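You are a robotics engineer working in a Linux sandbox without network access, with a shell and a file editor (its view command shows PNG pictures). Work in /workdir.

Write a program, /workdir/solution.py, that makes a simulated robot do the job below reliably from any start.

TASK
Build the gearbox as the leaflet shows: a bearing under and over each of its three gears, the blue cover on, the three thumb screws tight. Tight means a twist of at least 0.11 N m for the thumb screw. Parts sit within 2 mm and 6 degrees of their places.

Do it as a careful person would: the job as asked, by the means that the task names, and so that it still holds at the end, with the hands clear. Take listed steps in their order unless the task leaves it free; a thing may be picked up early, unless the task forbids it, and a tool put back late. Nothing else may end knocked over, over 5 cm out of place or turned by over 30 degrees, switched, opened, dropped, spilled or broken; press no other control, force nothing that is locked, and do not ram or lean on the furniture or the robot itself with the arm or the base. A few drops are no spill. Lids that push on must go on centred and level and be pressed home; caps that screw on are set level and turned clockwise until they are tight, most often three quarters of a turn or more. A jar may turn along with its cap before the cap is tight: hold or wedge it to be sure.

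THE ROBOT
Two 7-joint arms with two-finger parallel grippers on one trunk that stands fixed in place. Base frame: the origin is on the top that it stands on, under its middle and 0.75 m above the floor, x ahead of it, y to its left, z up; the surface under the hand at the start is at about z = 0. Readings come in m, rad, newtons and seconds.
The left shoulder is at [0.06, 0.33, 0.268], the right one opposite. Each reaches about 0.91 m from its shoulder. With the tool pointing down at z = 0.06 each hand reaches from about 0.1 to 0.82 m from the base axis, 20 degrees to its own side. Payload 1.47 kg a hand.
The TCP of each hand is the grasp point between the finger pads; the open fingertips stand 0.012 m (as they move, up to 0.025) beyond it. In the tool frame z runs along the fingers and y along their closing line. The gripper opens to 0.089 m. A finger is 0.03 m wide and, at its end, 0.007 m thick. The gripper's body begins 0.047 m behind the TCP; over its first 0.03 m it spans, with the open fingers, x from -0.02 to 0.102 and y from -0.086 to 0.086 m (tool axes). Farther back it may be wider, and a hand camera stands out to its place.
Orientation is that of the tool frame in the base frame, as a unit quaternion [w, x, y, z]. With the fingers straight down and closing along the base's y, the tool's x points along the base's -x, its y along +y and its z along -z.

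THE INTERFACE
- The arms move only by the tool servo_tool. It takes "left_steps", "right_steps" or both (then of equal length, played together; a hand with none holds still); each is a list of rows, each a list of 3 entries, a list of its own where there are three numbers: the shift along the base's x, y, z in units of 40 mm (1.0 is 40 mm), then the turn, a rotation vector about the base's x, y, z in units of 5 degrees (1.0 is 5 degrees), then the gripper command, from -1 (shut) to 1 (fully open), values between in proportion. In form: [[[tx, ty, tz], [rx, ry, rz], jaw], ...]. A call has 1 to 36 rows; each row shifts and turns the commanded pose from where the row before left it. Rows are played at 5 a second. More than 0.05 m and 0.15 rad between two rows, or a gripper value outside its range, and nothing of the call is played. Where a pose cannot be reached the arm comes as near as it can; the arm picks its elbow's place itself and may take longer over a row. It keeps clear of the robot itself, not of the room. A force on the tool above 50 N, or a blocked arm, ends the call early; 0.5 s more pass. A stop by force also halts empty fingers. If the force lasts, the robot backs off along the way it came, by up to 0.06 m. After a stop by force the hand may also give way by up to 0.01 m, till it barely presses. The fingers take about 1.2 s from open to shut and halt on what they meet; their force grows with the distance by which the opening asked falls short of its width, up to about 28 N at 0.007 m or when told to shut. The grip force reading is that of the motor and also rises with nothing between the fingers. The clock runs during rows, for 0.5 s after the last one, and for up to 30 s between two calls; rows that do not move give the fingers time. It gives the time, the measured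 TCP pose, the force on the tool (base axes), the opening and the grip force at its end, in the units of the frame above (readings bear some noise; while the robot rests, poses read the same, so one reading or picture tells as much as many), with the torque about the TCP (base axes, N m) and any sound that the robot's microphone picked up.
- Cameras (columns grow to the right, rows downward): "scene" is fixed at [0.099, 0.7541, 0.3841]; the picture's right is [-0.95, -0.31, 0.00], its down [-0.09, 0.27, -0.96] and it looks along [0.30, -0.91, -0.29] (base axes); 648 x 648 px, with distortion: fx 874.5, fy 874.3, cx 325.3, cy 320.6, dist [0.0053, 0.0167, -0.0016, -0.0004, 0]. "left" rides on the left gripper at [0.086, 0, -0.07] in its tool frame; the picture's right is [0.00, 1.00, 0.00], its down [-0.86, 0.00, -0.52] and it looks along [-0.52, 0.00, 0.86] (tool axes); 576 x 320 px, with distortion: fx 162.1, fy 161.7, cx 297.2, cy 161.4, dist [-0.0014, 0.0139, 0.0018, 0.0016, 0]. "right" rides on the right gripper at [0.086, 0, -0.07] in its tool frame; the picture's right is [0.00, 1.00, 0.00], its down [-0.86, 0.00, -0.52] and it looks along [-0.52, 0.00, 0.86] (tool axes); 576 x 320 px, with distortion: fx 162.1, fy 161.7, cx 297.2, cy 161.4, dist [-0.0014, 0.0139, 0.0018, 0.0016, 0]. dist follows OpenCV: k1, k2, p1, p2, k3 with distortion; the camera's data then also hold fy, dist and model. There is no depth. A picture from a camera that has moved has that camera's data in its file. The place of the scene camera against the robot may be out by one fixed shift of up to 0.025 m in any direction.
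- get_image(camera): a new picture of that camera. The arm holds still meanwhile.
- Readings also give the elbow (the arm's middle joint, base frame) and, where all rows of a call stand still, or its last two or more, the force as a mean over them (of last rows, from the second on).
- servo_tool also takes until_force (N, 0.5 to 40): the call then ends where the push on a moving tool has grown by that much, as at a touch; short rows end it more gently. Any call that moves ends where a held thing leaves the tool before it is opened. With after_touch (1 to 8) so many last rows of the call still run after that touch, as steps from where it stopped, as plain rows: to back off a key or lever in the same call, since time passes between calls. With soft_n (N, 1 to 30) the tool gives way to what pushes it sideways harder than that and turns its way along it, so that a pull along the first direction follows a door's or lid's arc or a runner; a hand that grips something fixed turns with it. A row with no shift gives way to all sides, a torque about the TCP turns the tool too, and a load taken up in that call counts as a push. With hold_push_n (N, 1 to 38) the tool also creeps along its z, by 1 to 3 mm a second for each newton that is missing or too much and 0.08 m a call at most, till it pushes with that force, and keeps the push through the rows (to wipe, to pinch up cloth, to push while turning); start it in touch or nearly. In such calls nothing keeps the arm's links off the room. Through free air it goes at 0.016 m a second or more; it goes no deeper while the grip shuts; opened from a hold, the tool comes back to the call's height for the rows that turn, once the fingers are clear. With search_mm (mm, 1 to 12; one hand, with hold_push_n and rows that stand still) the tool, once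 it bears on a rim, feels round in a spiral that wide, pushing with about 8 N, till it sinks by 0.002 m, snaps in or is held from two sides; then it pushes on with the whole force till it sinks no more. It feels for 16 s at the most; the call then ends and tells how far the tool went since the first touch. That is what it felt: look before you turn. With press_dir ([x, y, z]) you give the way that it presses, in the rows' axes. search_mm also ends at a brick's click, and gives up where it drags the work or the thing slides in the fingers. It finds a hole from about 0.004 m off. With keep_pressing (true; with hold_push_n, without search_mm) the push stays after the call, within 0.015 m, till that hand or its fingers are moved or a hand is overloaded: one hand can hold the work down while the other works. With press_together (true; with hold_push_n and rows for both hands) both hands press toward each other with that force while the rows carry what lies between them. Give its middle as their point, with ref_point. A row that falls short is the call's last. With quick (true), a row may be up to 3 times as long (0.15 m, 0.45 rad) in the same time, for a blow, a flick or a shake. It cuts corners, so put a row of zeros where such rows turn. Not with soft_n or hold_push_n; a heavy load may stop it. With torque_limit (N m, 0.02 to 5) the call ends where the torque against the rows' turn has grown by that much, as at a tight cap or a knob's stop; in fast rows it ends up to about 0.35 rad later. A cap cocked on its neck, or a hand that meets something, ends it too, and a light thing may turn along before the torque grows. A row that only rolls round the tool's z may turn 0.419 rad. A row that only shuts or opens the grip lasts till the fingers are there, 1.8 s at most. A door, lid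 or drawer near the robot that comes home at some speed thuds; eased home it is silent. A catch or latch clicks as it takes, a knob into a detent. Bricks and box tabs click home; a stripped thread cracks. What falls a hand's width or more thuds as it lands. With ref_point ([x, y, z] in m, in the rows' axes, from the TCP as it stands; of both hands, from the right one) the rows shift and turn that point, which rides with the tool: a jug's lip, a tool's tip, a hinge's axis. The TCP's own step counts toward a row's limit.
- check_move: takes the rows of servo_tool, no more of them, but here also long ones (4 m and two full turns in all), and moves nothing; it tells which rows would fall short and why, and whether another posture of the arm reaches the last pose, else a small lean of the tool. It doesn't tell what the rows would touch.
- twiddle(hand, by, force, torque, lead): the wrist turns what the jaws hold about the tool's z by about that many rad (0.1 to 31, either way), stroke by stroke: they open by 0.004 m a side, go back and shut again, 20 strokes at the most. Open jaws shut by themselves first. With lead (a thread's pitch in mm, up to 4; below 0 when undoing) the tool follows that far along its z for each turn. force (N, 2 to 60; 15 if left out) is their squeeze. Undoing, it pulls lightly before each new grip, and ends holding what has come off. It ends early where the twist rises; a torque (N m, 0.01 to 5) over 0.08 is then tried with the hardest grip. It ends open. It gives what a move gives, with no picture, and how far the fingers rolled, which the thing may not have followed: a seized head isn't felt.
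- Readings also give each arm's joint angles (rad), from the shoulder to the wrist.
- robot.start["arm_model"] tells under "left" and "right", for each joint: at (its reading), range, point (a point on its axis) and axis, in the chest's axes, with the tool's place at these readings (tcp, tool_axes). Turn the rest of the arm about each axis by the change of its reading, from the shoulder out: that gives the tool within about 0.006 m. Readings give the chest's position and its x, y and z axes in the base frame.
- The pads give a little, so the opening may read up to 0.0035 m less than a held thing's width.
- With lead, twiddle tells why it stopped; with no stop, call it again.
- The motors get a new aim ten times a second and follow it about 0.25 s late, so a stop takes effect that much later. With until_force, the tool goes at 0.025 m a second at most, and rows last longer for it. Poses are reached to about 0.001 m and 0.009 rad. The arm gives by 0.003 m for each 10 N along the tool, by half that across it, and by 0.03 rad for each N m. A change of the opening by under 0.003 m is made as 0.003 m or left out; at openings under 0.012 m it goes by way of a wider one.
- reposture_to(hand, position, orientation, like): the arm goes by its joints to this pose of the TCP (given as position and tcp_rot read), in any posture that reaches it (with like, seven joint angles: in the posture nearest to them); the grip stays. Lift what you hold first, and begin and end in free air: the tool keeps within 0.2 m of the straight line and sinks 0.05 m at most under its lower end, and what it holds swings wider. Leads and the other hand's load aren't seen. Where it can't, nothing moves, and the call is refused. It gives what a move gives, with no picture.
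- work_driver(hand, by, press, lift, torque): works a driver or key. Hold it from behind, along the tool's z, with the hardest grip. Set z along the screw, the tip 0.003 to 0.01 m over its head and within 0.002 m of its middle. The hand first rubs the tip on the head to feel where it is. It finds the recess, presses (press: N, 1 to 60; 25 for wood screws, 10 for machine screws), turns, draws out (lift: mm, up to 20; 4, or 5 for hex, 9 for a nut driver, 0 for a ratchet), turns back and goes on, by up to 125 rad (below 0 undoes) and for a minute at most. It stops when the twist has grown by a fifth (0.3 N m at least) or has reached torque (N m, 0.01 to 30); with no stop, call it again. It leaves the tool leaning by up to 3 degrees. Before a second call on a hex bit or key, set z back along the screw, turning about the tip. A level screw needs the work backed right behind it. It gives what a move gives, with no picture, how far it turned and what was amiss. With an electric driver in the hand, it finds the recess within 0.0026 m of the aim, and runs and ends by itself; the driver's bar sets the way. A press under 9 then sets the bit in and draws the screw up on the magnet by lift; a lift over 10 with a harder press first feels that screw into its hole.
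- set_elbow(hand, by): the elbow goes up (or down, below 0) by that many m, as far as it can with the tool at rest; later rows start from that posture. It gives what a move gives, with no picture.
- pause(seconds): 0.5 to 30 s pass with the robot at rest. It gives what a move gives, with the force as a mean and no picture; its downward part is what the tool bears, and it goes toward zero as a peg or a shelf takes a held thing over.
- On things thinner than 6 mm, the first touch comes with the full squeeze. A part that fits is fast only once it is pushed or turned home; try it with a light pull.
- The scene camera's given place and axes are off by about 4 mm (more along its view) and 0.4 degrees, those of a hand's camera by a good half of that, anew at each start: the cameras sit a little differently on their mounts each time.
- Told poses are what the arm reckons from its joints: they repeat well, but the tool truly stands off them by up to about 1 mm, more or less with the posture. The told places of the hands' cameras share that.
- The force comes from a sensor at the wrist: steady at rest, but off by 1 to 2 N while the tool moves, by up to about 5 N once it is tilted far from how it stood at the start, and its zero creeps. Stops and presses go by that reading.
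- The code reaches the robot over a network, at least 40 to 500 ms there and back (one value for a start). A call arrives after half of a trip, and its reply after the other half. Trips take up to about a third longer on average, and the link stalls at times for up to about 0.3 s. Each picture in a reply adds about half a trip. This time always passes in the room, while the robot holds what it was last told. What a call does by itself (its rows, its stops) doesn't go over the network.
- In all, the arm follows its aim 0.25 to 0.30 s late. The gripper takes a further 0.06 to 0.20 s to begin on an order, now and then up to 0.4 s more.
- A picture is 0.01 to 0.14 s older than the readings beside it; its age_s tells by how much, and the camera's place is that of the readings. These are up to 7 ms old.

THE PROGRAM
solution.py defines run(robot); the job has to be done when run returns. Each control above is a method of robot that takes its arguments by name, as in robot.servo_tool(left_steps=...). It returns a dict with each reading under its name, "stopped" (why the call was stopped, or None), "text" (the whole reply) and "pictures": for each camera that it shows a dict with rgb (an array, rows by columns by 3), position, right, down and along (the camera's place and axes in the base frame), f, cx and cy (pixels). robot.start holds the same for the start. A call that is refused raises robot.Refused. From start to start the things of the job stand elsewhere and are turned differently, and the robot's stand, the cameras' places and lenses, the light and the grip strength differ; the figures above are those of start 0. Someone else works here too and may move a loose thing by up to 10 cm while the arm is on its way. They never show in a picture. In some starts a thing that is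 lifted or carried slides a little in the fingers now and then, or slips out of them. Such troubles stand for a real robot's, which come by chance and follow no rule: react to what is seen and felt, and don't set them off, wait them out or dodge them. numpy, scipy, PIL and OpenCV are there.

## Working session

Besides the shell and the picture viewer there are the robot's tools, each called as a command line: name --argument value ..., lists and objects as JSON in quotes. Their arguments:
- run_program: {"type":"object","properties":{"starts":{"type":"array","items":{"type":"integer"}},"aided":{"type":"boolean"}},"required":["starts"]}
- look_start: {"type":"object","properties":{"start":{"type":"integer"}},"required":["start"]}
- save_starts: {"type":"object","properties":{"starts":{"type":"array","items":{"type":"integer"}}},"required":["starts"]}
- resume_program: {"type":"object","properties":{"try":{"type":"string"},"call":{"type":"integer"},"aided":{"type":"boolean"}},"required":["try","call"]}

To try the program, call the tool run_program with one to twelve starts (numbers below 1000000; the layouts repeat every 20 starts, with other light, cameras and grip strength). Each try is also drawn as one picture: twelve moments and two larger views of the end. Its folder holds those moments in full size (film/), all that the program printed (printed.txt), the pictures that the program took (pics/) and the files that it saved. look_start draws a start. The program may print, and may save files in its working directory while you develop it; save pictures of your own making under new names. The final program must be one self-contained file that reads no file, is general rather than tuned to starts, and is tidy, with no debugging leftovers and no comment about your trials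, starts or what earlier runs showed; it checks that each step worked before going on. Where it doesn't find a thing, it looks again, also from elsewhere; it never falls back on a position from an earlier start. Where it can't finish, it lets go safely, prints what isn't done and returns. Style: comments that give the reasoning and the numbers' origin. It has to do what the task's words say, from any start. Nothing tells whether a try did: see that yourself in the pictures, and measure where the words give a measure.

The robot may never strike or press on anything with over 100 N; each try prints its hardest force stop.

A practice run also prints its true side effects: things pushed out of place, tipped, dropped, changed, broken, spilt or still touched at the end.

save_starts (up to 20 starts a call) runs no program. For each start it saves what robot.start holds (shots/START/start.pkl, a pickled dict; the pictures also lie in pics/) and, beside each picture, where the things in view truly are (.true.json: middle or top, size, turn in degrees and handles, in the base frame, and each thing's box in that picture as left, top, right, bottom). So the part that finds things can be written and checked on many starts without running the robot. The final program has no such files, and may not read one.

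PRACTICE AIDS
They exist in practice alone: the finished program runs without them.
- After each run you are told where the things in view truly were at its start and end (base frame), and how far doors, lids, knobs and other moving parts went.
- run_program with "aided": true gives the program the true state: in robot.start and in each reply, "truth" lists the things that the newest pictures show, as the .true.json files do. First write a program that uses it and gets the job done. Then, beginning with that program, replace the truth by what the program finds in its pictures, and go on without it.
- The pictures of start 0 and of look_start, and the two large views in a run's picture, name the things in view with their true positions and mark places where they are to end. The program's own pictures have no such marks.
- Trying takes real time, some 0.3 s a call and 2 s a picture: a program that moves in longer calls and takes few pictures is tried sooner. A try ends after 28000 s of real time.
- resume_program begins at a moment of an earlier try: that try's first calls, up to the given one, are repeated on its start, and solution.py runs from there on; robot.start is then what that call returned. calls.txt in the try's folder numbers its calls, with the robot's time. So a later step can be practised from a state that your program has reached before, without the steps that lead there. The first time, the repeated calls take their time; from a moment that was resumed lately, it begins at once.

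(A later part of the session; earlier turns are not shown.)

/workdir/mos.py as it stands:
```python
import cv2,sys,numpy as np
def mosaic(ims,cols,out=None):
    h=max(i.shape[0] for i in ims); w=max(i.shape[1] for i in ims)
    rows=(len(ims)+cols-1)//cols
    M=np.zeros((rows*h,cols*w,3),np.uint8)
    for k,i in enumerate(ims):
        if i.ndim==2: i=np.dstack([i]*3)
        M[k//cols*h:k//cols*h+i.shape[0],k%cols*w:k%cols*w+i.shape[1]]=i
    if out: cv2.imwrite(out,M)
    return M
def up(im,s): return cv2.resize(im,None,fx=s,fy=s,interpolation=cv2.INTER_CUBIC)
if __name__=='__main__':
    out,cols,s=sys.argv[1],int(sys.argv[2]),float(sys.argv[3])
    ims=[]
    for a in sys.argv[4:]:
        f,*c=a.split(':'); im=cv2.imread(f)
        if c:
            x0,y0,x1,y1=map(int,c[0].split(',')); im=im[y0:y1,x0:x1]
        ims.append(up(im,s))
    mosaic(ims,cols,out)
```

```bash
cd /workdir && ls -la . src exp runs && wc -l src/*.py wrap.py dev.py
```

```text
.:
total 100808
drwxr-xr-x  9 agent agent     4096 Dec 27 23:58 .
drwxr-xr-x 22 root  root      4096 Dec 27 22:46 ..
-rw-r--r--  1 agent agent 53750690 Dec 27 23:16 V004.pkl
-rw-r--r--  1 agent agent 49326255 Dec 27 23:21 V005.pkl
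-rwxr-xr-x  1 agent agent      295 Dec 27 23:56 build.sh
-rw-r--r--  1 agent agent     2499 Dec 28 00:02 dev.py
-rw-r--r--  1 agent agent     6555 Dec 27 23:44 dv.py
drwxr-xr-x  2 agent agent     4096 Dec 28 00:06 exp
-rw-r--r--  1 agent agent     2071 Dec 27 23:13 exp_base.py
-rw-r--r--  1 agent agent     8172 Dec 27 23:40 exp_base2.py
-rw-r--r--  1 agent agent      778 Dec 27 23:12 mos.py
drwxr-xr-x  2 agent agent     4096 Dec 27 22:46 pics
drwxr-xr-x 11 agent agent     4096 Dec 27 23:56 runs
drwxr-xr-x 22 agent agent     4096 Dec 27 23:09 shots
-rw-r--r--  1 agent agent    69628 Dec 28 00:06 solution.py
drwxr-xr-x  2 agent agent     4096 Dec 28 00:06 src
drwxr-xr-x  3 agent agent     4096 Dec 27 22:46 start0
drwxr-xr-x  2 agent agent     4096 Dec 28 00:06 view
-rw-r--r--  1 agent agent     3570 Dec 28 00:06 wrap.py

exp:
total 16
drwxr-xr-x 2 agent agent 4096 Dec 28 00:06 .
drwxr-xr-x 9 agent agent 4096 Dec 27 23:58 ..
-rw-r--r-- 1 agent agent  273 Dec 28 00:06 parts.py
-rw-r--r-- 1 agent agent  640 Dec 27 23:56 survey.py

runs:
total 44
drwxr-xr-x 11 agent agent 4096 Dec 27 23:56 .
drwxr-xr-x  9 agent agent 4096 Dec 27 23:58 ..
drwxr-xr-x  3 agent agent 4096 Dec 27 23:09 002_start1
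drwxr-xr-x  4 agent agent 4096 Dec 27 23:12 003_start0
drwxr-xr-x  4 agent agent 4096 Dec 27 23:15 004_start0
drwxr-xr-x  4 agent agent 4096 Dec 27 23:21 005_start0
drwxr-xr-x  4 agent agent 4096 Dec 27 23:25 006_start0
drwxr-xr-x  4 agent agent 4096 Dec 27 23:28 007_start0
drwxr-xr-x  4 agent agent 4096 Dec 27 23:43 008_start0
drwxr-xr-x  4 agent agent 4096 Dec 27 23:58 009_start0
drwxr-xr-x  4 agent agent 4096 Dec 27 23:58 009_start1

src:
total 92
drwxr-xr-x 2 agent agent  4096 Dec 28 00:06 .
drwxr-xr-x 9 agent agent  4096 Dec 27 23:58 ..
-rw-r--r-- 1 agent agent  3892 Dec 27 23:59 10_geometry.py
-rw-r--r-- 1 agent agent  8649 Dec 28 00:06 20_shapes.py
-rw-r--r-- 1 agent agent 11190 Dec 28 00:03 30_vision.py
-rw-r--r-- 1 agent agent  2728 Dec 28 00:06 40_room.py
-rw-r--r-- 1 agent agent  8195 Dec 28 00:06 50_arm.py
-rw-r--r-- 1 agent agent  8396 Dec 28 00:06 60_finding.py
-rw-r--r-- 1 agent agent  3340 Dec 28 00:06 65_grips.py
-rw-r--r-- 1 agent agent  9698 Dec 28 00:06 70_bench.py
-rw-r--r-- 1 agent agent  6083 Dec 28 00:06 80_handling.py
-rw-r--r-- 1 agent agent  3614 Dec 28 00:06 90_job.py
  122 src/10_geometry.py
  168 src/20_shapes.py
  198 src/30_vision.py
   64 src/40_room.py
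  161 src/50_arm.py
  162 src/60_finding.py
   67 src/65_grips.py
  190 src/70_bench.py
  128 src/80_handling.py
   64 src/90_job.py
   54 wrap.py
   41 dev.py
 1419 total
```

```bash
cd /workdir && cat src/10_geometry.py src/20_shapes.py
```

```text
"""Builds the gearbox in the order of its leaflet.

The cutting mat on the parts board carries a 10 mm grid.  Every hand picture is registered to
that grid, so the camera, the hand and the parts are all known in one frame, the board's, free
of the errors of the camera mount and of the arm.  Parts are found by fitting their outlines
to several pictures.  They are put in by feel, and each is checked in place before the next.

Lengths are in mm and angles in degrees.  The board's frame has its origin under the board's
middle at table level, x toward the leaflet, y to the robot's left and z up.
"""
import copy
import functools
import itertools
import re

import cv2
import numpy as np
from scipy import ndimage
from scipy.spatial.transform import Rotation

X, Y, Z = np.eye(3)
HAND_DOWN = np.diag([-1.0, 1.0, -1.0])  # fingers down, closing along y, camera toward -x


class Setback(Exception):
    """An attempt did not work out; the step may be tried again."""


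class Stuck(Exception):
    """The job cannot be carried on."""


# ------------------------------------------------------------------------------- geometry

def unit(v):
    return v / np.maximum(np.linalg.norm(v, axis=-1, keepdims=True), 1e-9)


def turn(axis, degrees):
    return Rotation.from_rotvec(np.multiply.outer(np.radians(degrees), axis)).as_matrix()


def rotation_vector(R):
    return Rotation.from_matrix(R).as_rotvec()


def angle_between(a, b):
    return np.degrees(np.arccos(np.clip(unit(a) @ unit(b), -1, 1)))


def swing(a, b):
    """The shortest rotation that takes direction a to direction b."""
    normal = np.cross(a, b)
    if np.linalg.norm(normal) < 1e-6:
        normal = np.cross(a, X if abs(a[0]) < 0.9 else Y)
    return turn(unit(normal), angle_between(a, b))


def wrap(degrees):
    return (degrees + 180) % 360 - 180


def bearing_of(v):
    return np.degrees(np.arctan2(v[1], v[0]))


def on_circle(degrees):
    a = np.radians(degrees)
    return np.stack([np.cos(a), np.sin(a), 0 * a], -1)


class Pose:
    """A frame's origin p and axes R (as columns).  Calling it maps points out of the frame."""

    def __init__(self, p=(0, 0, 0), R=None):
        self.p = np.array(p, float)
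        self.R = np.eye(3) if R is None else np.array(R, float)

    def __call__(self, points):
        return np.asarray(points) @ self.R.T + self.p

    def __matmul__(self, other):
        return Pose(self(other.p), self.R @ other.R)

    def inverse(self):
        return Pose(-self.p @ self.R, self.R.T)

    def moved(self, by):
        return Pose(self.p + by, self.R)

    def nudged(self, step):
        """Shifted by step[:3] and turned about its origin by step[3:] (radians)."""
        return Pose(self.p + step[:3], Rotation.from_rotvec(step[3:]).as_matrix() @ self.R)

    def step_from(self, other):
        return np.r_[self.p - other.p, rotation_vector(self.R @ other.R.T)]

    @property
    def axis(self):
        return self.R[:, 2]


def stiffness(shift, tilt, axes=np.eye(3)):
    """Information matrix of a pose known to so many mm and degrees along and about `axes`."""
    sigma = np.r_[np.broadcast_to(shift, 3), np.radians(np.broadcast_to(tilt, 3))]
    frame = np.kron(np.eye(2), axes)
    return frame @ np.diag(sigma ** -2.0) @ frame.T


def robust_step(J, miss, weight, prior, off_prior, scale):
    """Least squares step for J @ step = miss in which misses beyond `scale` count for little."""
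    step = np.zeros(6)
    for softness in (3, 2, 1.4, 1, 1):
        w = weight / (1 + ((miss - J @ step) / (scale * softness)) ** 2) ** 2
        step = np.linalg.solve((J.T * w) @ J + prior, (J.T * w) @ miss - prior @ off_prior)
    return step


def peak_offset(left, middle, right):
    """Where a parabola through three samples peaks, in samples from the middle one."""
    return np.clip(0.5 * (left - right) / np.minimum(left - 2 * middle + right, -1e-9), -1, 1)


# --------------------------------------------------------------- the kit and the gripper
# All sizes are those of the kit itself, measured against the mat's grid.

MAT = 16.0                               # height of the board's top
BOARD_HALF = np.array([140.0, 260.0])
DIFF_SEAT, IDLER_SEAT, TOP_SEAT = (0, 28), (0, -11), (0, -35)
BOSSES = [(0, 66), (-33, -30), (33, -30)]
FLOOR, POCKET_RIM, WALL_RIM = 19.0, 23.0, 28.5
SMALL_POSTS = [(-25, -125), (-85, -125), (-25, -175), (-85, -175)]
LARGE_POSTS = [(-85, 130), (-85, 190)]
POST_TOP = 24.0                          # where a bearing rests on its post
# What else is fixed to the board, as x, y, radius, top: the pegs round the housing, three
# sleeves, three rings, and the posts with their pins.
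FIXTURES = ([(s * x, y, 4, 24) for s in (-1, 1) for x, y in ((35.6, 28), (25.3, 53), (21, -56))]
            + [(-95, y, 6.5, 30) for y in (-55, 0, 55)]
            + [(0, 135, 11.5, 21), (85, 135, 9, 21), (-15, 205, 9, 23)]
            + [(x, y, 7.5, 27) for x, y in SMALL_POSTS] + [(x, y, 10, 27) for x, y in LARGE_POSTS])


class Turned:
    """A part that is round about its z axis, with its origin at the middle of its lower end.

    steps are its cylinders (radius, from, to); rings are further circles on its end faces
    (radius, height, +1 if facing up).
    """

    def __init__(self, name, steps, rings=()):
        self.name, self.steps = name, np.array(steps, float)
        self.length, self.radius = self.steps[:, 2].max(), self.steps[:, 0].max()
        self.middle = Z * self.length / 2
        circles = [(r, h, 0) for r, *ends in steps for h in ends] + list(rings)
        rows = []
        for r, h, facing in circles:
            count = 2 * max(4, int(np.pi * r / 2.2))
            rows += [(r, a, h, facing) for a in (np.arange(count) + 0.5) * 2 * np.pi / count]
        self.circle_count = len(rows)
        for r, low, high in steps:
            heights = np.linspace(low + 1, high - 1, max(2, int((high - low) / 2.2)))
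            rows += [(r, side, h, 0) for side in (-1, 1) for h in heights]
        self.marks = np.array(rows).T
        self.blocks = [np.concatenate([on_circle(np.arange(0, 360, 22.5)) * r + Z * h for h in ends])
                       for r, *ends in steps]
        self.skin = np.concatenate([on_circle(np.arange(0, 360, 90 / np.ceil(r / 2))) * r + Z * h
                                    for r, low, high in steps
                                    for h in np.linspace(low, high, int((high - low) / 4) + 2)])

    def contains(self, points, margin):
        r, h = np.hypot(points[:, 0], points[:, 1])[:, None], points[:, 2:]
        radius, low, high = self.steps.T
        return bool(np.any((r < radius + margin) & (h > low - margin) & (h < high + margin)))

    def outline(self, p, R, eye):
        """Edge points, their tangents and whether `eye` sees them, for a stack of poses."""
        r, a, h, facing = self.marks
        axis = R[:, :, 2]
        eye_h = np.sum((eye - p) * axis, 1)[:, None]
        across = eye - p - eye_h * axis
        eye_r = np.linalg.norm(across, axis=1)[:, None] + 1e-6
        frame = np.stack([unit(across), np.cross(axis, unit(across)), axis], 1)
        flank = np.arange(len(r)) >= self.circle_count
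        a = np.where(flank, a * np.arccos(np.minimum(r / eye_r, 1)), a)
        x, y = r * np.cos(a), r * np.sin(a)
        seen = (facing * (eye_h - h) >= 0) & (~flank | (eye_r > r))
        dx, dy, dh = eye_r - x, -y, eye_h - h + 1e-6
        square = dx * dx + dy * dy + 1e-9
        nearest = -(x * dx + y * dy) / square
        for radius, low, high in self.steps + (-0.15, 0.15, -0.15):
            # The line of sight is inside this cylinder from `enter` to `leave`.
            half = np.sqrt(np.maximum(nearest ** 2 - (x * x + y * y - radius ** 2) / square, 0))
            ends = (low - h) / dh, (high - h) / dh
            enter = np.maximum(np.maximum(nearest - half, np.minimum(*ends)), 0)
            leave = np.minimum(nearest + half, np.maximum(*ends))
            seen &= leave <= enter
        tangent = np.where(flank[:, None], Z, np.stack([-np.sin(a), np.cos(a), 0 * a], -1))
        return np.stack([x, y, h + 0 * x], -1) @ frame + p[:, None], tangent @ frame, seen


class Casing:
    """A half of the housing: loops of edges that face up, and the convex blocks it is made of."""

    def __init__(self, name, loops, blocks, middle):
        self.name, self.blocks, self.middle = name, blocks, np.array(middle, float)
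        self.skin = np.concatenate([(block * t + np.roll(block, 1, 0) * (1 - t))
                                    for block in blocks for t in (0.25, 0.5, 0.75, 1)])
        points, tangents = [], []
        for loop in loops:
            for a, b in zip(loop, np.roll(loop, -1, 0)):
                count = max(1, round(np.linalg.norm(b - a) / 2.5))
                points += [a + (b - a) * (i + 0.5) / count for i in range(count)]
                tangents += [unit(b - a)] * count
        self.points, self.tangents = np.array(points), np.array(tangents)

    def outline(self, p, R, eye):
        points = self.points @ R.transpose(0, 2, 1) + p[:, None]
        seen = np.sum((eye - points) * R[:, None, :, 2], -1) > 0
        return points, self.tangents @ R.transpose(0, 2, 1), seen


def ring(x, y, radius, z):
    """A polygon whose sides touch the circle, so that their middles lie on it."""
    count = max(10, int(radius * 2.5))
    return on_circle(np.arange(count) * 360 / count) * radius / np.cos(np.pi / count) + (x, y, z)


def wall(inset, z):
    """The housing's outline: two halves of sixteen-sided figures round the outer gears."""
    half = on_circle(np.linspace(0, 180, 9))
    return np.r_[half * (31 - inset) + (*DIFF_SEAT, z), -half * (25 - inset) + (*TOP_SEAT, z)]


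def box(x0, x1, y0, y1, z0, z1, spacing=np.inf):
    """Points on a box's faces; without a spacing, its corners."""
    ticks = [np.linspace(a, b, 2 + int(abs(b - a) / spacing)) for a, b in ((x0, x1), (y0, y1), (z0, z1))]
    points = np.array(list(itertools.product(*ticks)))
    return points[np.any((points == (x0, y0, z0)) | (points == (x1, y1, z1)), 1)]


SMALL_BEARING = Turned("small bearing", [(9.5, 0, 7)],
                       [(r, h, f) for r in (5, 6.6, 8) for h, f in ((0, -1), (7, 1))])
LARGE_BEARING = Turned("large bearing", [(12, 0, 7)],
                       [(r, h, f) for r in (7.5, 9.1, 10.4) for h, f in ((0, -1), (7, 1))])
IDLER_SHAFT = Turned("idler shaft", [(4.7, 0, 23.7)])
IDLER_GEAR = Turned("idler gear", [(14.4, 0, 10)],
                    [(r, h, f) for r in (4.9, 12.6) for h, f in ((0, -1), (10, 1))])
DIFF_GEAR = Turned("differential gear", [(7.2, 0, 7), (25.5, 7, 17), (7.2, 17, 32.7)])
TOP_SHAFT = Turned("top shaft", [(4.7, 0, 7), (10.5, 7, 17), (4.7, 17, 29), (3.2, 29, 43.6)],
                   [(8.5, 7, -1), (8.5, 17, 1)])
SCREW = Turned("thumb screw", [(2, 0, 26), (8, 26, 36)])

LOWER_HALF = Casing(
    "lower half",
    [wall(0, WALL_RIM), wall(2.5, WALL_RIM)]
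    + [ring(*b, r, z) for b in BOSSES for r, z in ((6.25, WALL_RIM), (2.5, WALL_RIM - 0.8))],
    [np.r_[wall(0, MAT), wall(0, WALL_RIM)]]
    + [np.r_[ring(*b, 6.25, MAT), ring(*b, 6.25, WALL_RIM)] for b in BOSSES],
    (0, 6, WALL_RIM))

COVER_TOP = 17.5
HANDLE = (-7, 7, -7.5, 10, COVER_TOP, 32)
COVER = Casing(
    "cover",
    [wall(0, COVER_TOP), ring(*DIFF_SEAT, 7.8, COVER_TOP), ring(*TOP_SEAT, 5.2, COVER_TOP),
     box(*HANDLE)[[1, 3, 7, 5]]] + [ring(*b, 6.4, COVER_TOP) for b in BOSSES],
    [np.r_[wall(0, 0), wall(0, COVER_TOP)], box(*HANDLE)]
    + [np.r_[ring(*b, 6.4, 0), ring(*b, 6.4, COVER_TOP)] for b in BOSSES],
    (0, 6, COVER_TOP))


def fingertip(opening):
    """How far the fingertips stand beyond the TCP: they swing on 55 mm links."""
    return np.sqrt(55 ** 2 - (opening / 2 - 9) ** 2) - 30.04


def finger_boxes(opening):
    """Each finger's pad and the rib on its back, in the tool frame."""
    tip, half = fingertip(opening), opening / 2
    return [(-width, width, side * half, side * (half + thick), tip - 38, tip - short)
            for side in (-1, 1) for width, thick, short in ((15, 7, 0), (6, 13, 8))]


def hand_boxes(opening):
    """The fingers' links, the gripper's body, the camera and the wrist, in the tool frame."""
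    tip, half = fingertip(opening), opening / 2
    links = [(-15, 15, side * inner, side * (half + reach), -60, tip - short)
             for side in (-1, 1) for inner, reach, short in ((half, 20, 32), (10, 41, 56))]
    return links + [(-22, 22, -45, 45, -77, -47), (-38, 38, -52, 52, -160, -70),
                    (38, 104, -22, 22, -110, -57), (-60, 60, -60, 60, -300, -160)]
```

```bash
cd /workdir && cat src/30_vision.py src/40_room.py
```

```text
# --------------------------------------------------------------------------------- vision

HUE=2;POW=0.3;FAINT=0.03
def greenish(rgb):
    """Where a picture shows the mat.  Ratios of the colours do not change with the light."""
    r, g, b = np.log(cv2.GaussianBlur(rgb.astype(np.float32), (0, 0), 0.8) + 4).transpose(2, 0, 1)
    return (g - r > 0.12) & (g - b > 0.04) & (g - b < 1.1 * (g - r))


def sample(image, uv):
    """The image's values at any array of pixel places; 0 outside it."""
    flat = uv.reshape(-1, 2).astype(np.float32)
    rows = np.concatenate([flat, np.zeros((-len(flat) % 1024, 2), np.float32)]).reshape(-1, 1024, 2)
    if not len(rows):
        return np.zeros(uv.shape[:-1] + image.shape[2:], image.dtype)
    values = cv2.remap(image, rows, None, cv2.INTER_LINEAR)
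    return values.reshape(-1, *image.shape[2:])[:len(flat)].reshape(uv.shape[:-1] + image.shape[2:])


def told_camera(picture):
    """The camera's pose in the base frame, as the robot tells it."""
    axes = np.array([picture["right"], picture["down"], picture["along"]]).T
    return Pose(np.multiply(picture["position"], 1000), Rotation.from_matrix(axes).as_matrix())


class View:
    """A picture, the pose of its camera, and the maps that are worked out from it."""

    def __init__(self, picture, pose):
        self.rgb, self.pose = picture["rgb"], pose
        self.focal = np.array([picture["f"], picture.get("fy", picture["f"])])
        self.centre = np.array([picture["cx"], picture["cy"]])
        self.lens = np.array(picture.get("dist", np.zeros(5)), float)
        self.free = np.zeros(self.rgb.shape[:2], np.float32)  # 1 where nothing is in the way
        self.free[3:-3, 3:-3] = 1
        self.registered = False
        # In the logarithm an edge is as strong in shade as in light; 25 keeps grain in the
        # darkest parts from counting as edges.
        tone = np.log(self.rgb.astype(np.float32) + 25)
        self.tone = cv2.GaussianBlur(tone, (0, 0), 0.6)
        # Changes of hue count for more than changes of brightness, which glints and shadows make too.
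        stressed = self.tone + HUE * (self.tone - self.tone.mean(2, keepdims=True))
        self.slopes = [cv2.Scharr(stressed, -1, dx, 1 - dx, scale=1 / 32) for dx in (1, 0)]
        gx, gy = self.slopes
        xx, yy, xy = (cv2.GaussianBlur(np.mean(m, 2), (0, 0), 0.7) for m in (gx * gx, gy * gy, gx * gy))
        self.faint = max(FAINT, 2.5 * float(np.sqrt(np.median(xx + yy))))
        # Edge directions as doubled angles: length 1 on a clear edge and 0 on an even surface.
        self.edges = np.dstack([xx - yy, 2 * xy]) / (xx + yy + self.faint ** 2)[..., None]
        self.soft_edges = cv2.GaussianBlur(self.edges, (0, 0), 0.8)

    def project(self, points):
        q = (np.asarray(points) - self.pose.p) @ self.pose.R
        depth = np.maximum(q[..., 2], 1e-3)
        x, y = np.clip(q[..., 0] / depth, -4, 4), np.clip(q[..., 1] / depth, -4, 4)
        k1, k2, p1, p2, k3 = self.lens
        r2 = x * x + y * y
        gain = 1 + r2 * (k1 + r2 * (k2 + r2 * k3))
        bent = np.stack([x * gain + 2 * p1 * x * y + p2 * (r2 + 2 * x * x),
                         y * gain + 2 * p2 * x * y + p1 * (r2 + 2 * y * y)], -1)
        return np.where((r2 < 6)[..., None], bent * self.focal + self.centre, -100)

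    def sees(self, points):
        return sample(self.free, self.project(points)) > 0.99

    def hide(self, points, margin=2):
        """Marks what lies behind a convex thing as not seen."""
        uv = self.project(points)
        uv = uv[uv[:, 0] != -100]
        if len(uv) > 2:
            hull = cv2.convexHull(np.round(uv).astype(np.int32))
            cv2.fillConvexPoly(self.free, hull, 0)
            cv2.polylines(self.free, [hull], True, 0, 2 * margin + 1)

    def ridges(self):
        """For x and for y: how much brighter the mat is than beside it, at 0.5 mm steps along
        that axis in each 10 mm strip, and where the mat shows at all."""
        xs, ys = (np.arange(-h, h + 0.1, 0.5) for h in BOARD_HALF)
        uv = self.project(np.stack(np.broadcast_arrays(xs[:, None], ys, MAT), -1)).astype(np.float32)
        mat = cv2.erode(greenish(self.rgb) * self.free, np.ones((3, 3)))
        grey = np.log(self.rgb.astype(np.float32).mean(2) + 4)
        grey, mat = cv2.remap(grey, uv, None, cv2.INTER_CUBIC), cv2.remap(mat, uv, None, cv2.INTER_LINEAR)
        for image, clear in ((grey, mat > 0.9), (grey.T, mat.T > 0.9)):
            strips = (len(image), -1, 20)
            profile = image[:, :-1].reshape(strips)[:, :, 3:18].mean(2)
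            yield (ndimage.gaussian_filter1d(profile, 1.3, 0) - ndimage.gaussian_filter1d(profile, 3, 0),
                   ndimage.minimum_filter1d(clear[:, :-1].reshape(strips).all(2), 17, 0))

    def grid_offset(self):
        """By how much the grid appears shifted, up to 25 mm: every fifth line is a bolder one."""
        offset = np.zeros(3)
        for axis, (ridge, clear) in enumerate(self.ridges()):
            phase = (np.arange(len(ridge)) - int(2 * BOARD_HALF[axis])) % 100
            folded = np.bincount(phase, np.sum(ridge * clear, 1)) / (np.bincount(phase, clear.sum(1)) + 5)
            offset[axis] = wrap(3.6 * np.argmax(folded + np.tile(folded.reshape(5, 20).mean(0), 5))) / 7.2
        return offset

    def grid_lines(self, reach):
        """Each visible 10 mm piece of a grid line: its axis, its true place, where it appears."""
        found, n = [], round(reach * 2)
        for axis, (ridge, clear) in enumerate(self.ridges()):
            lines = np.arange(20, len(ridge) - 19, 20)
            window = ridge[lines[:, None] + np.arange(-n, n + 1)]
            best = window.argmax(1)
            i, j = np.nonzero(clear[lines] & (best > 0) & (best < 2 * n) & (window.max(1) > 0.003))
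            k = best[i, j]
            place = lines[i] / 2 - BOARD_HALF[axis]
            appears = np.full((len(i), 3), MAT)
            appears[:, axis] = place + (k - n + peak_offset(*(window[i, k + d, j] for d in (-1, 0, 1)))) / 2
            appears[:, 1 - axis] = j * 10 + 5 - BOARD_HALF[1 - axis]
            found.append((np.full(len(i), axis), place, appears))
        return [np.concatenate(column) for column in zip(*found)]

    def register(self, rough):
        """Corrects the camera's pose so that the grid lines fall in place.  It is known to 1.5 mm
        beforehand, or, if `rough`, not even to within one square of the grid."""
        if rough:
            self.pose = self.pose.moved(-self.grid_offset())
        expected = self.pose
        prior = stiffness(5, 0.8) if rough else stiffness(1.5, 0.25)
        for reach in (4.5, 3.5, 2) if rough else (3.5, 2):
            axis, place, appears = self.grid_lines(reach)
            if min(np.sum(axis == 0), np.sum(axis == 1)) < 30:
                self.pose = expected
                return False
            across, ray, row = np.eye(3)[axis], appears - self.pose.p, np.arange(len(axis))
            pixel = 1 / np.linalg.norm(self.project(appears + across) - self.project(appears), axis=1)
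            sigma = np.hypot(0.2 * pixel, 0.15)
            slide = across - Z * (ray[row, axis] / ray[:, 2])[:, None]
            J = np.hstack([slide, np.cross(ray, slide)]) / sigma[:, None]
            miss = (place - appears[row, axis]) / sigma
            step = robust_step(J, miss, 0.2, prior, self.pose.step_from(expected), max(2, 1.2 * reach))
            self.pose = self.pose.nudged(step)
        self.registered = bool(np.median(abs(miss - J @ step)) < 1.2)
        if not self.registered:
            self.pose = expected
        return self.registered

    def outline(self, shape, p, R):
        """A shape's edge points, their pixels, 1 mm along the edge in pixels, and which show."""
        points, tangents, seen = shape.outline(p, R, self.pose.p)
        uv = self.project(points)
        return points, uv, (self.project(points + 0.2 * tangents) - uv) * 5, seen

    def probe(self, shape, pose, offsets):
        """For each visible edge point, at each offset across the edge (in pixels): how steeply
        the picture changes, and how clearly that is an edge of the right direction (-1 to 1)."""
        points, uv, along, seen = self.outline(shape, pose.p[None], pose.R[None])
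        seen &= sample(self.free, uv) > 0.99
        points, uv, along = points[seen], uv[seen], along[seen]
        normals = unit(along[:, ::-1] * (-1, 1))
        probes = uv[:, None] + normals[:, None] * np.reshape(offsets, (-1, 1))
        # Three samples a third of a gear tooth apart smooth the teeth away.
        gx, gy = (sum(sample(g, probes + k * along[:, None]) for k in (-1.05, 0, 1.05)) / 3 for g in self.slopes)
        nx, ny = normals.T[..., None, None]
        across, lengthwise = np.mean((gx * nx + gy * ny) ** 2, 2), np.mean((gx * ny - gy * nx) ** 2, 2)
        return points, normals, np.sqrt(across), (across - lengthwise) / (across + lengthwise + self.faint ** 2)


def agreement(shape, pose, views):
    """How well the pictures' edges follow the outline: 0 by chance, toward 1 on the part."""
    clear = np.concatenate([[]] + [view.probe(shape, pose, [0])[3][:, 0] for view in views])
    return float(clear.sum() / max(len(clear), 30))


def fit(shape, pose, views, shift, tilt, axes=np.eye(3)):
    """The pose near the given one that lays the outline best on the pictures' edges.

    shift (mm) and tilt (degrees) say how far off the pose may be, along and about `axes`.
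    Polished parts are full of glints that would trap a nearest-edge fit, so steps are drawn at
    random, and their spread is narrowed round the best ones.
    """
    pivot, random = Pose(shape.middle), np.random.default_rng(0)
    now = first = pose @ pivot
    sigma = np.r_[np.broadcast_to(shift, 3), np.radians(np.broadcast_to(tilt, 3))]
    basis = np.kron(np.eye(2), axes) * sigma
    offsets = np.arange(-7, 7.1, 0.25)
    done = np.zeros(6)
    for spread in (1.0, 0.25):
        J, merit = [np.zeros((0, 6))], [np.zeros((0, len(offsets)))]
        for view in views:
            points, normals, slope, clear = view.probe(shape, now @ pivot.inverse(), offsets)
            crest = slope / (ndimage.maximum_filter1d(slope, 9, 1) + 1e-6)
            merit.append(np.maximum(clear, 0) * slope ** POW * crest ** 3)
            moves = view.project(points + 0.1 * np.eye(3)[:, None]) - view.project(points)
            pull = 10 * np.sum(moves * normals, 2).T
            J.append(np.hstack([pull, np.cross(points - now.p, pull)]))
        J, merit = np.vstack(J) @ basis, np.vstack(merit).astype(np.float32)
        mean, scatter = np.zeros(6), spread * np.eye(6)
        for _ in range(7 if len(J) else 0):
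            steps = mean + random.standard_normal((500, 6)) @ scatter.T
            places = np.dstack(np.broadcast_arrays(4 * (steps @ J.T - offsets[0]), np.arange(len(J))))
            score = sample(merit, places).sum(1) - 0.4 * np.sum((done + steps) ** 2, 1)
            best = steps[np.argsort(-score)[:25]]
            mean, scatter = best.mean(0), np.linalg.cholesky(1.3 * np.cov(best.T) + 1e-8 * np.eye(6))
        done += mean
        now = first.nudged(basis @ done)
    return now @ pivot.inverse()

# ------------------------------------------------------------------------------- the room

class Thing:
    """A part and where it was last seen."""

    def __init__(self, shape, pose, score=1.0):
        self.shape, self.pose, self.score = shape, pose, score

    @property
    def middle(self):
        return self.pose(self.shape.middle)


def ground(points):
    """The height of the board or the table under points."""
    return MAT * np.all(abs(np.asarray(points)[..., :2]) <= BOARD_HALF, -1)


def fixture_blocks():
    return [np.r_[ring(x, y, r, MAT), ring(x, y, r, top)] for x, y, r, top in FIXTURES]


def blocks_of(things):
    return [thing.pose(block) for thing in things for block in thing.shape.blocks]


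class Relief:
    """The height of whatever stands at each place, in 1 mm cells, to keep the hands off it."""

    CORNER, SIZE = np.array([-520, -800]), (1100, 1600)

    def __init__(self, things):
        x, y = np.arange(self.SIZE[0])[:, None] + self.CORNER[0], np.arange(self.SIZE[1]) + self.CORNER[1]
        # The leaflet leans back from a foot 20 mm behind the board; a bin stands to the left.
        leaflet = np.clip((x - 160) / 0.728, 0, 270) * (abs(y) < 270)
        self.heights = np.maximum(leaflet, 115 * (y > 420) * (x > -165)).astype(np.float32)
        self.add(box(-BOARD_HALF[0], BOARD_HALF[0], -BOARD_HALF[1], BOARD_HALF[1], 0, MAT))
        for block in fixture_blocks() + blocks_of(things):
            self.add(block)
        self.widened = {}

    def add(self, block):
        cells = np.clip(np.round(block[:, :2] - self.CORNER), 0, np.subtract(self.SIZE, 1)).astype(np.int32)
        low, high = cells.min(0), cells.max(0) + 1
        patch = np.zeros(high - low, np.float32)
        cv2.fillConvexPoly(patch, cv2.convexHull((cells - low)[:, ::-1].copy()), float(block[:, 2].max()))
        window = self.heights[low[0]:high[0], low[1]:high[1]]
        np.maximum(window, patch, out=window)

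    def headroom(self, points, margin):
        """How far the points are above everything that lies within `margin` mm to their side."""
        if margin not in self.widened:
            disc = cv2.getStructuringElement(cv2.MORPH_ELLIPSE, (2 * margin + 1,) * 2)
            self.widened[margin] = cv2.dilate(self.heights, disc)
        cells = np.round(points[..., 1::-1] - self.CORNER[::-1])
        return (points[..., 2] - sample(self.widened[margin], cells)).min(-1)


@functools.lru_cache(None)
def hand_points(opening):
    """Points all over the fingers, and all over the rest of the hand, in the tool frame."""
    return (np.concatenate([box(*b, spacing=4) for b in finger_boxes(opening)]),
            np.concatenate([box(*b, spacing=14) for b in hand_boxes(opening)]))
```

```bash
cd /workdir && cat src/50_arm.py
```

```text
# -------------------------------------------------------------------------------- the arms

FULLY_OPEN = 88.7
TRAVEL_GAP = 10          # mm kept from everything on the way, beside and below
TALLEST_PART = 56        # less the gap, this still clears a top shaft that stands on the board
PARKED = (330, 470, 330, -90)  # a station beside the board and high above the bin


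def upright_hand(yaw):
    """Fingers down, with the camera looking toward the bearing `yaw`."""
    return turn(Z, yaw) @ HAND_DOWN


def lean_and_yaw(R):
    """A hand's orientation as a lean from straight down (a rotation vector) and a yaw."""
    lean = swing(-Z, R[:, 2])
    return rotation_vector(lean), bearing_of(-lean.T @ R[:, 0])


def straight(start, goal, pace=35.0):
    """Poses along a line, no farther apart than a row of servo_tool may be."""
    step = goal.step_from(start)
    count = int(max(np.linalg.norm(step[:3]) / pace, np.linalg.norm(step[3:]) / 0.13)) + 1
    return [start.nudged(step * (i + 1) / count) for i in range(count)]


class Arm:
    """One arm with its gripper and its camera.  Its poses are given in the board's frame."""

    def __init__(self, robot, side):
        self.robot, self.side, self.sign = robot, side, 1 if side == "left" else -1
        self.frame = Pose()        # the robot's base as seen from the board
        self.error = np.zeros(6)   # by how much the arm's own reckoning is out just here
        self.asked = FULLY_OPEN    # the opening last asked for
        self.load = None           # the Thing in the fingers, with its pose in the tool frame
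        self.read(robot.start)
        self.mount = self.told.inverse() @ told_camera(robot.start["pictures"][side])
        self.foot = np.multiply(robot.start["arm_model"][side]["point"][0], (1000, 1000, 0))

    def read(self, reply):
        w, *xyz = reply[self.side + "_tcp_rot"]
        self.told = Pose(np.multiply(reply[self.side + "_position"], 1000),
                         Rotation.from_quat([*xyz, w]).as_matrix())
        self.opening = 1000 * reply[self.side + "_gripper_width"]
        self.reply = reply
        return reply["stopped"]

    @property
    def pose(self):
        return (self.frame @ self.told).nudged(self.error)

    def snap(self):
        view = View(self.robot.get_image(camera=self.side)["pictures"][self.side], self.pose @ self.mount)
        for corners in finger_boxes(self.opening) + hand_boxes(self.opening)[:5]:
            view.hide(self.pose(box(*corners)))
        return view

    def look(self, rough=False):
        """Takes a picture, and corrects the hand's pose by the grid in it."""
        view = self.snap()
        if view.register(rough):
            self.error = (view.pose @ self.mount.inverse()).step_from(self.frame @ self.told)
        return view

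    def rows(self, poses, opening):
        jaw = float(np.clip(2 * opening / FULLY_OPEN - 1, -1, 1))
        steps = [b.step_from(a).reshape(2, 3) @ self.frame.R for a, b in zip([self.pose] + poses, poses)]
        return [[(shift / 40).tolist(), (np.degrees(spin) / 5).tolist(), jaw] for shift, spin in steps]

    def play(self, poses, opening=None, **options):
        """Moves through the poses, one row each; gives the reason if the robot stopped early."""
        if opening is not None:
            self.asked = opening
        rows = self.rows(poses, self.asked)
        for i in range(0, len(rows), 36):
            if self.read(self.robot.servo_tool(**{self.side + "_steps": rows[i:i + 36]}, **options)):
                return self.reply["stopped"]
        return None

    def can_follow(self, poses):
        """Whether the joints allow this way; check_move takes 36 rows, so it is thinned out."""
        poses = poses[::-1][::len(poses) // 36 + 1][::-1]
        text = self.robot.check_move(**{self.side + "_steps": self.rows(poses, self.asked)})["text"]
        return "fall short" not in text

    def set_opening(self, opening):
        self.play([self.pose] * 3, opening)

    def shift(self, by, pace=12.0):
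        return self.play(straight(self.pose, self.pose.moved(by), pace))

    def settle(self, goal, within=0.3):
        """Friction in the joints leaves each move about 0.5 mm out; small steps take that up."""
        for _ in range(5):
            miss = goal.step_from(self.pose)
            if np.linalg.norm(miss[:2]) < within and abs(miss[2]) < 2 * within \
                    and np.degrees(np.linalg.norm(miss[3:])) < 1.2 * within:
                break
            self.play(straight(self.pose, goal, 8.0) + [goal])

    def polar(self, pose):
        """Reach, azimuth, height, lean and wrist turn; the wrist cannot pass through 0 or 360."""
        out = pose.p - self.frame(self.foot)
        azimuth = bearing_of(out)
        lean, yaw = lean_and_yaw(pose.R)
        here = np.allclose(pose.p, self.pose.p)
        middle = 180 + here * self.sign * np.degrees(self.reply[self.side + "_joint angles"][6])
        return np.r_[np.linalg.norm(out[:2]), azimuth, pose.p[2], lean, middle + wrap(yaw - azimuth - middle)]

    def sweep(self, start, goal):
        """Poses from start to goal as the arm swings round its foot, never in toward it."""
        a, b = self.polar(start), self.polar(goal)
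        span = abs(b - a)
        travel = np.linalg.norm([span[0], np.radians(span[1]) * max(a[0], b[0]), span[2]])
        spin = np.hypot(abs((b - a)[[1, 6]].sum()), np.degrees(np.linalg.norm(span[3:6])))
        count = int(max(travel / 35, spin / 7.3)) + 1
        return [Pose(self.frame(self.foot) * (1, 1, 0) + on_circle(c[1]) * c[0] + Z * c[2],
                     Rotation.from_rotvec(c[3:6]).as_matrix() @ upright_hand(c[1] + c[6]))
                for c in np.linspace(a, b, count + 1)]

    def route(self, start, goal, relief, opening, load):
        """Up, across and down, as low as the things on the way allow: a part that slips out
        of the fingers then does not fall far."""
        across = self.sweep(start, goal)
        points = np.concatenate([*hand_points(round(opening)), *([load.pose(load.shape.skin)] if load else [])])
        fine = [p for a, b in zip(across, across[1:]) for p in straight(a, b, 15.0)]
        room = min(relief.headroom(p(points), TRAVEL_GAP) for p in [start] + fine)
        if np.linalg.norm((goal.p - start.p)[:2]) > 60:  # something may have been put in the way
            room = min(room, min(p(points)[:, 2].min() for p in (start, goal)) - TALLEST_PART)
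        lift = Z * max(0.0, TRAVEL_GAP - room)
        across = [p.moved(lift) for p in across]
        if lift[2] < 1:
            return straight(start, across[1], 45.0) + across[2:] + [goal]
        # The arm trails its rows by 0.3 s; a repeated pose lets it catch up at the corners.
        return (straight(start, across[0], 20.0) + across + [across[-1]]
                + straight(across[-1], goal, 15.0) + [goal])

    def travel(self, goal, relief, opening=None):
        """Goes to a pose in free air; gives whether it got there."""
        widest = self.opening if opening is None else max(self.opening, opening)
        stopped = self.play(self.route(self.pose, goal, relief, widest, self.load), opening)
        miss = goal.step_from(self.pose)
        return not stopped and np.linalg.norm(miss[:3]) < 5 and np.linalg.norm(miss[3:]) < 0.05

    def feel_down(self, depth, force=3.0):
        """Sinks at 5 mm a second, slowly enough to stop gently; gives whether it touched."""
        return bool(self.play(straight(self.pose, self.pose.moved(-Z * depth), 1.0), until_force=force))

    def azimuth(self, point):
        return bearing_of(point - self.frame(self.foot))

    def station(self, x, y, z, yaw):
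        """A pose with the fingers down, given in the base frame for the left arm, mirrored for the right."""
        return self.frame @ Pose((x, y * self.sign, z), upright_hand(yaw * self.sign))

    def refit_mount(self, offset):
        """Takes in that the tool stands `offset` (in its own axes) short of where its camera put it."""
        before = self.pose
        self.mount = Pose().nudged(offset) @ self.mount
        self.error = (before @ Pose().nudged(offset).inverse()).step_from(self.frame @ self.told)
```

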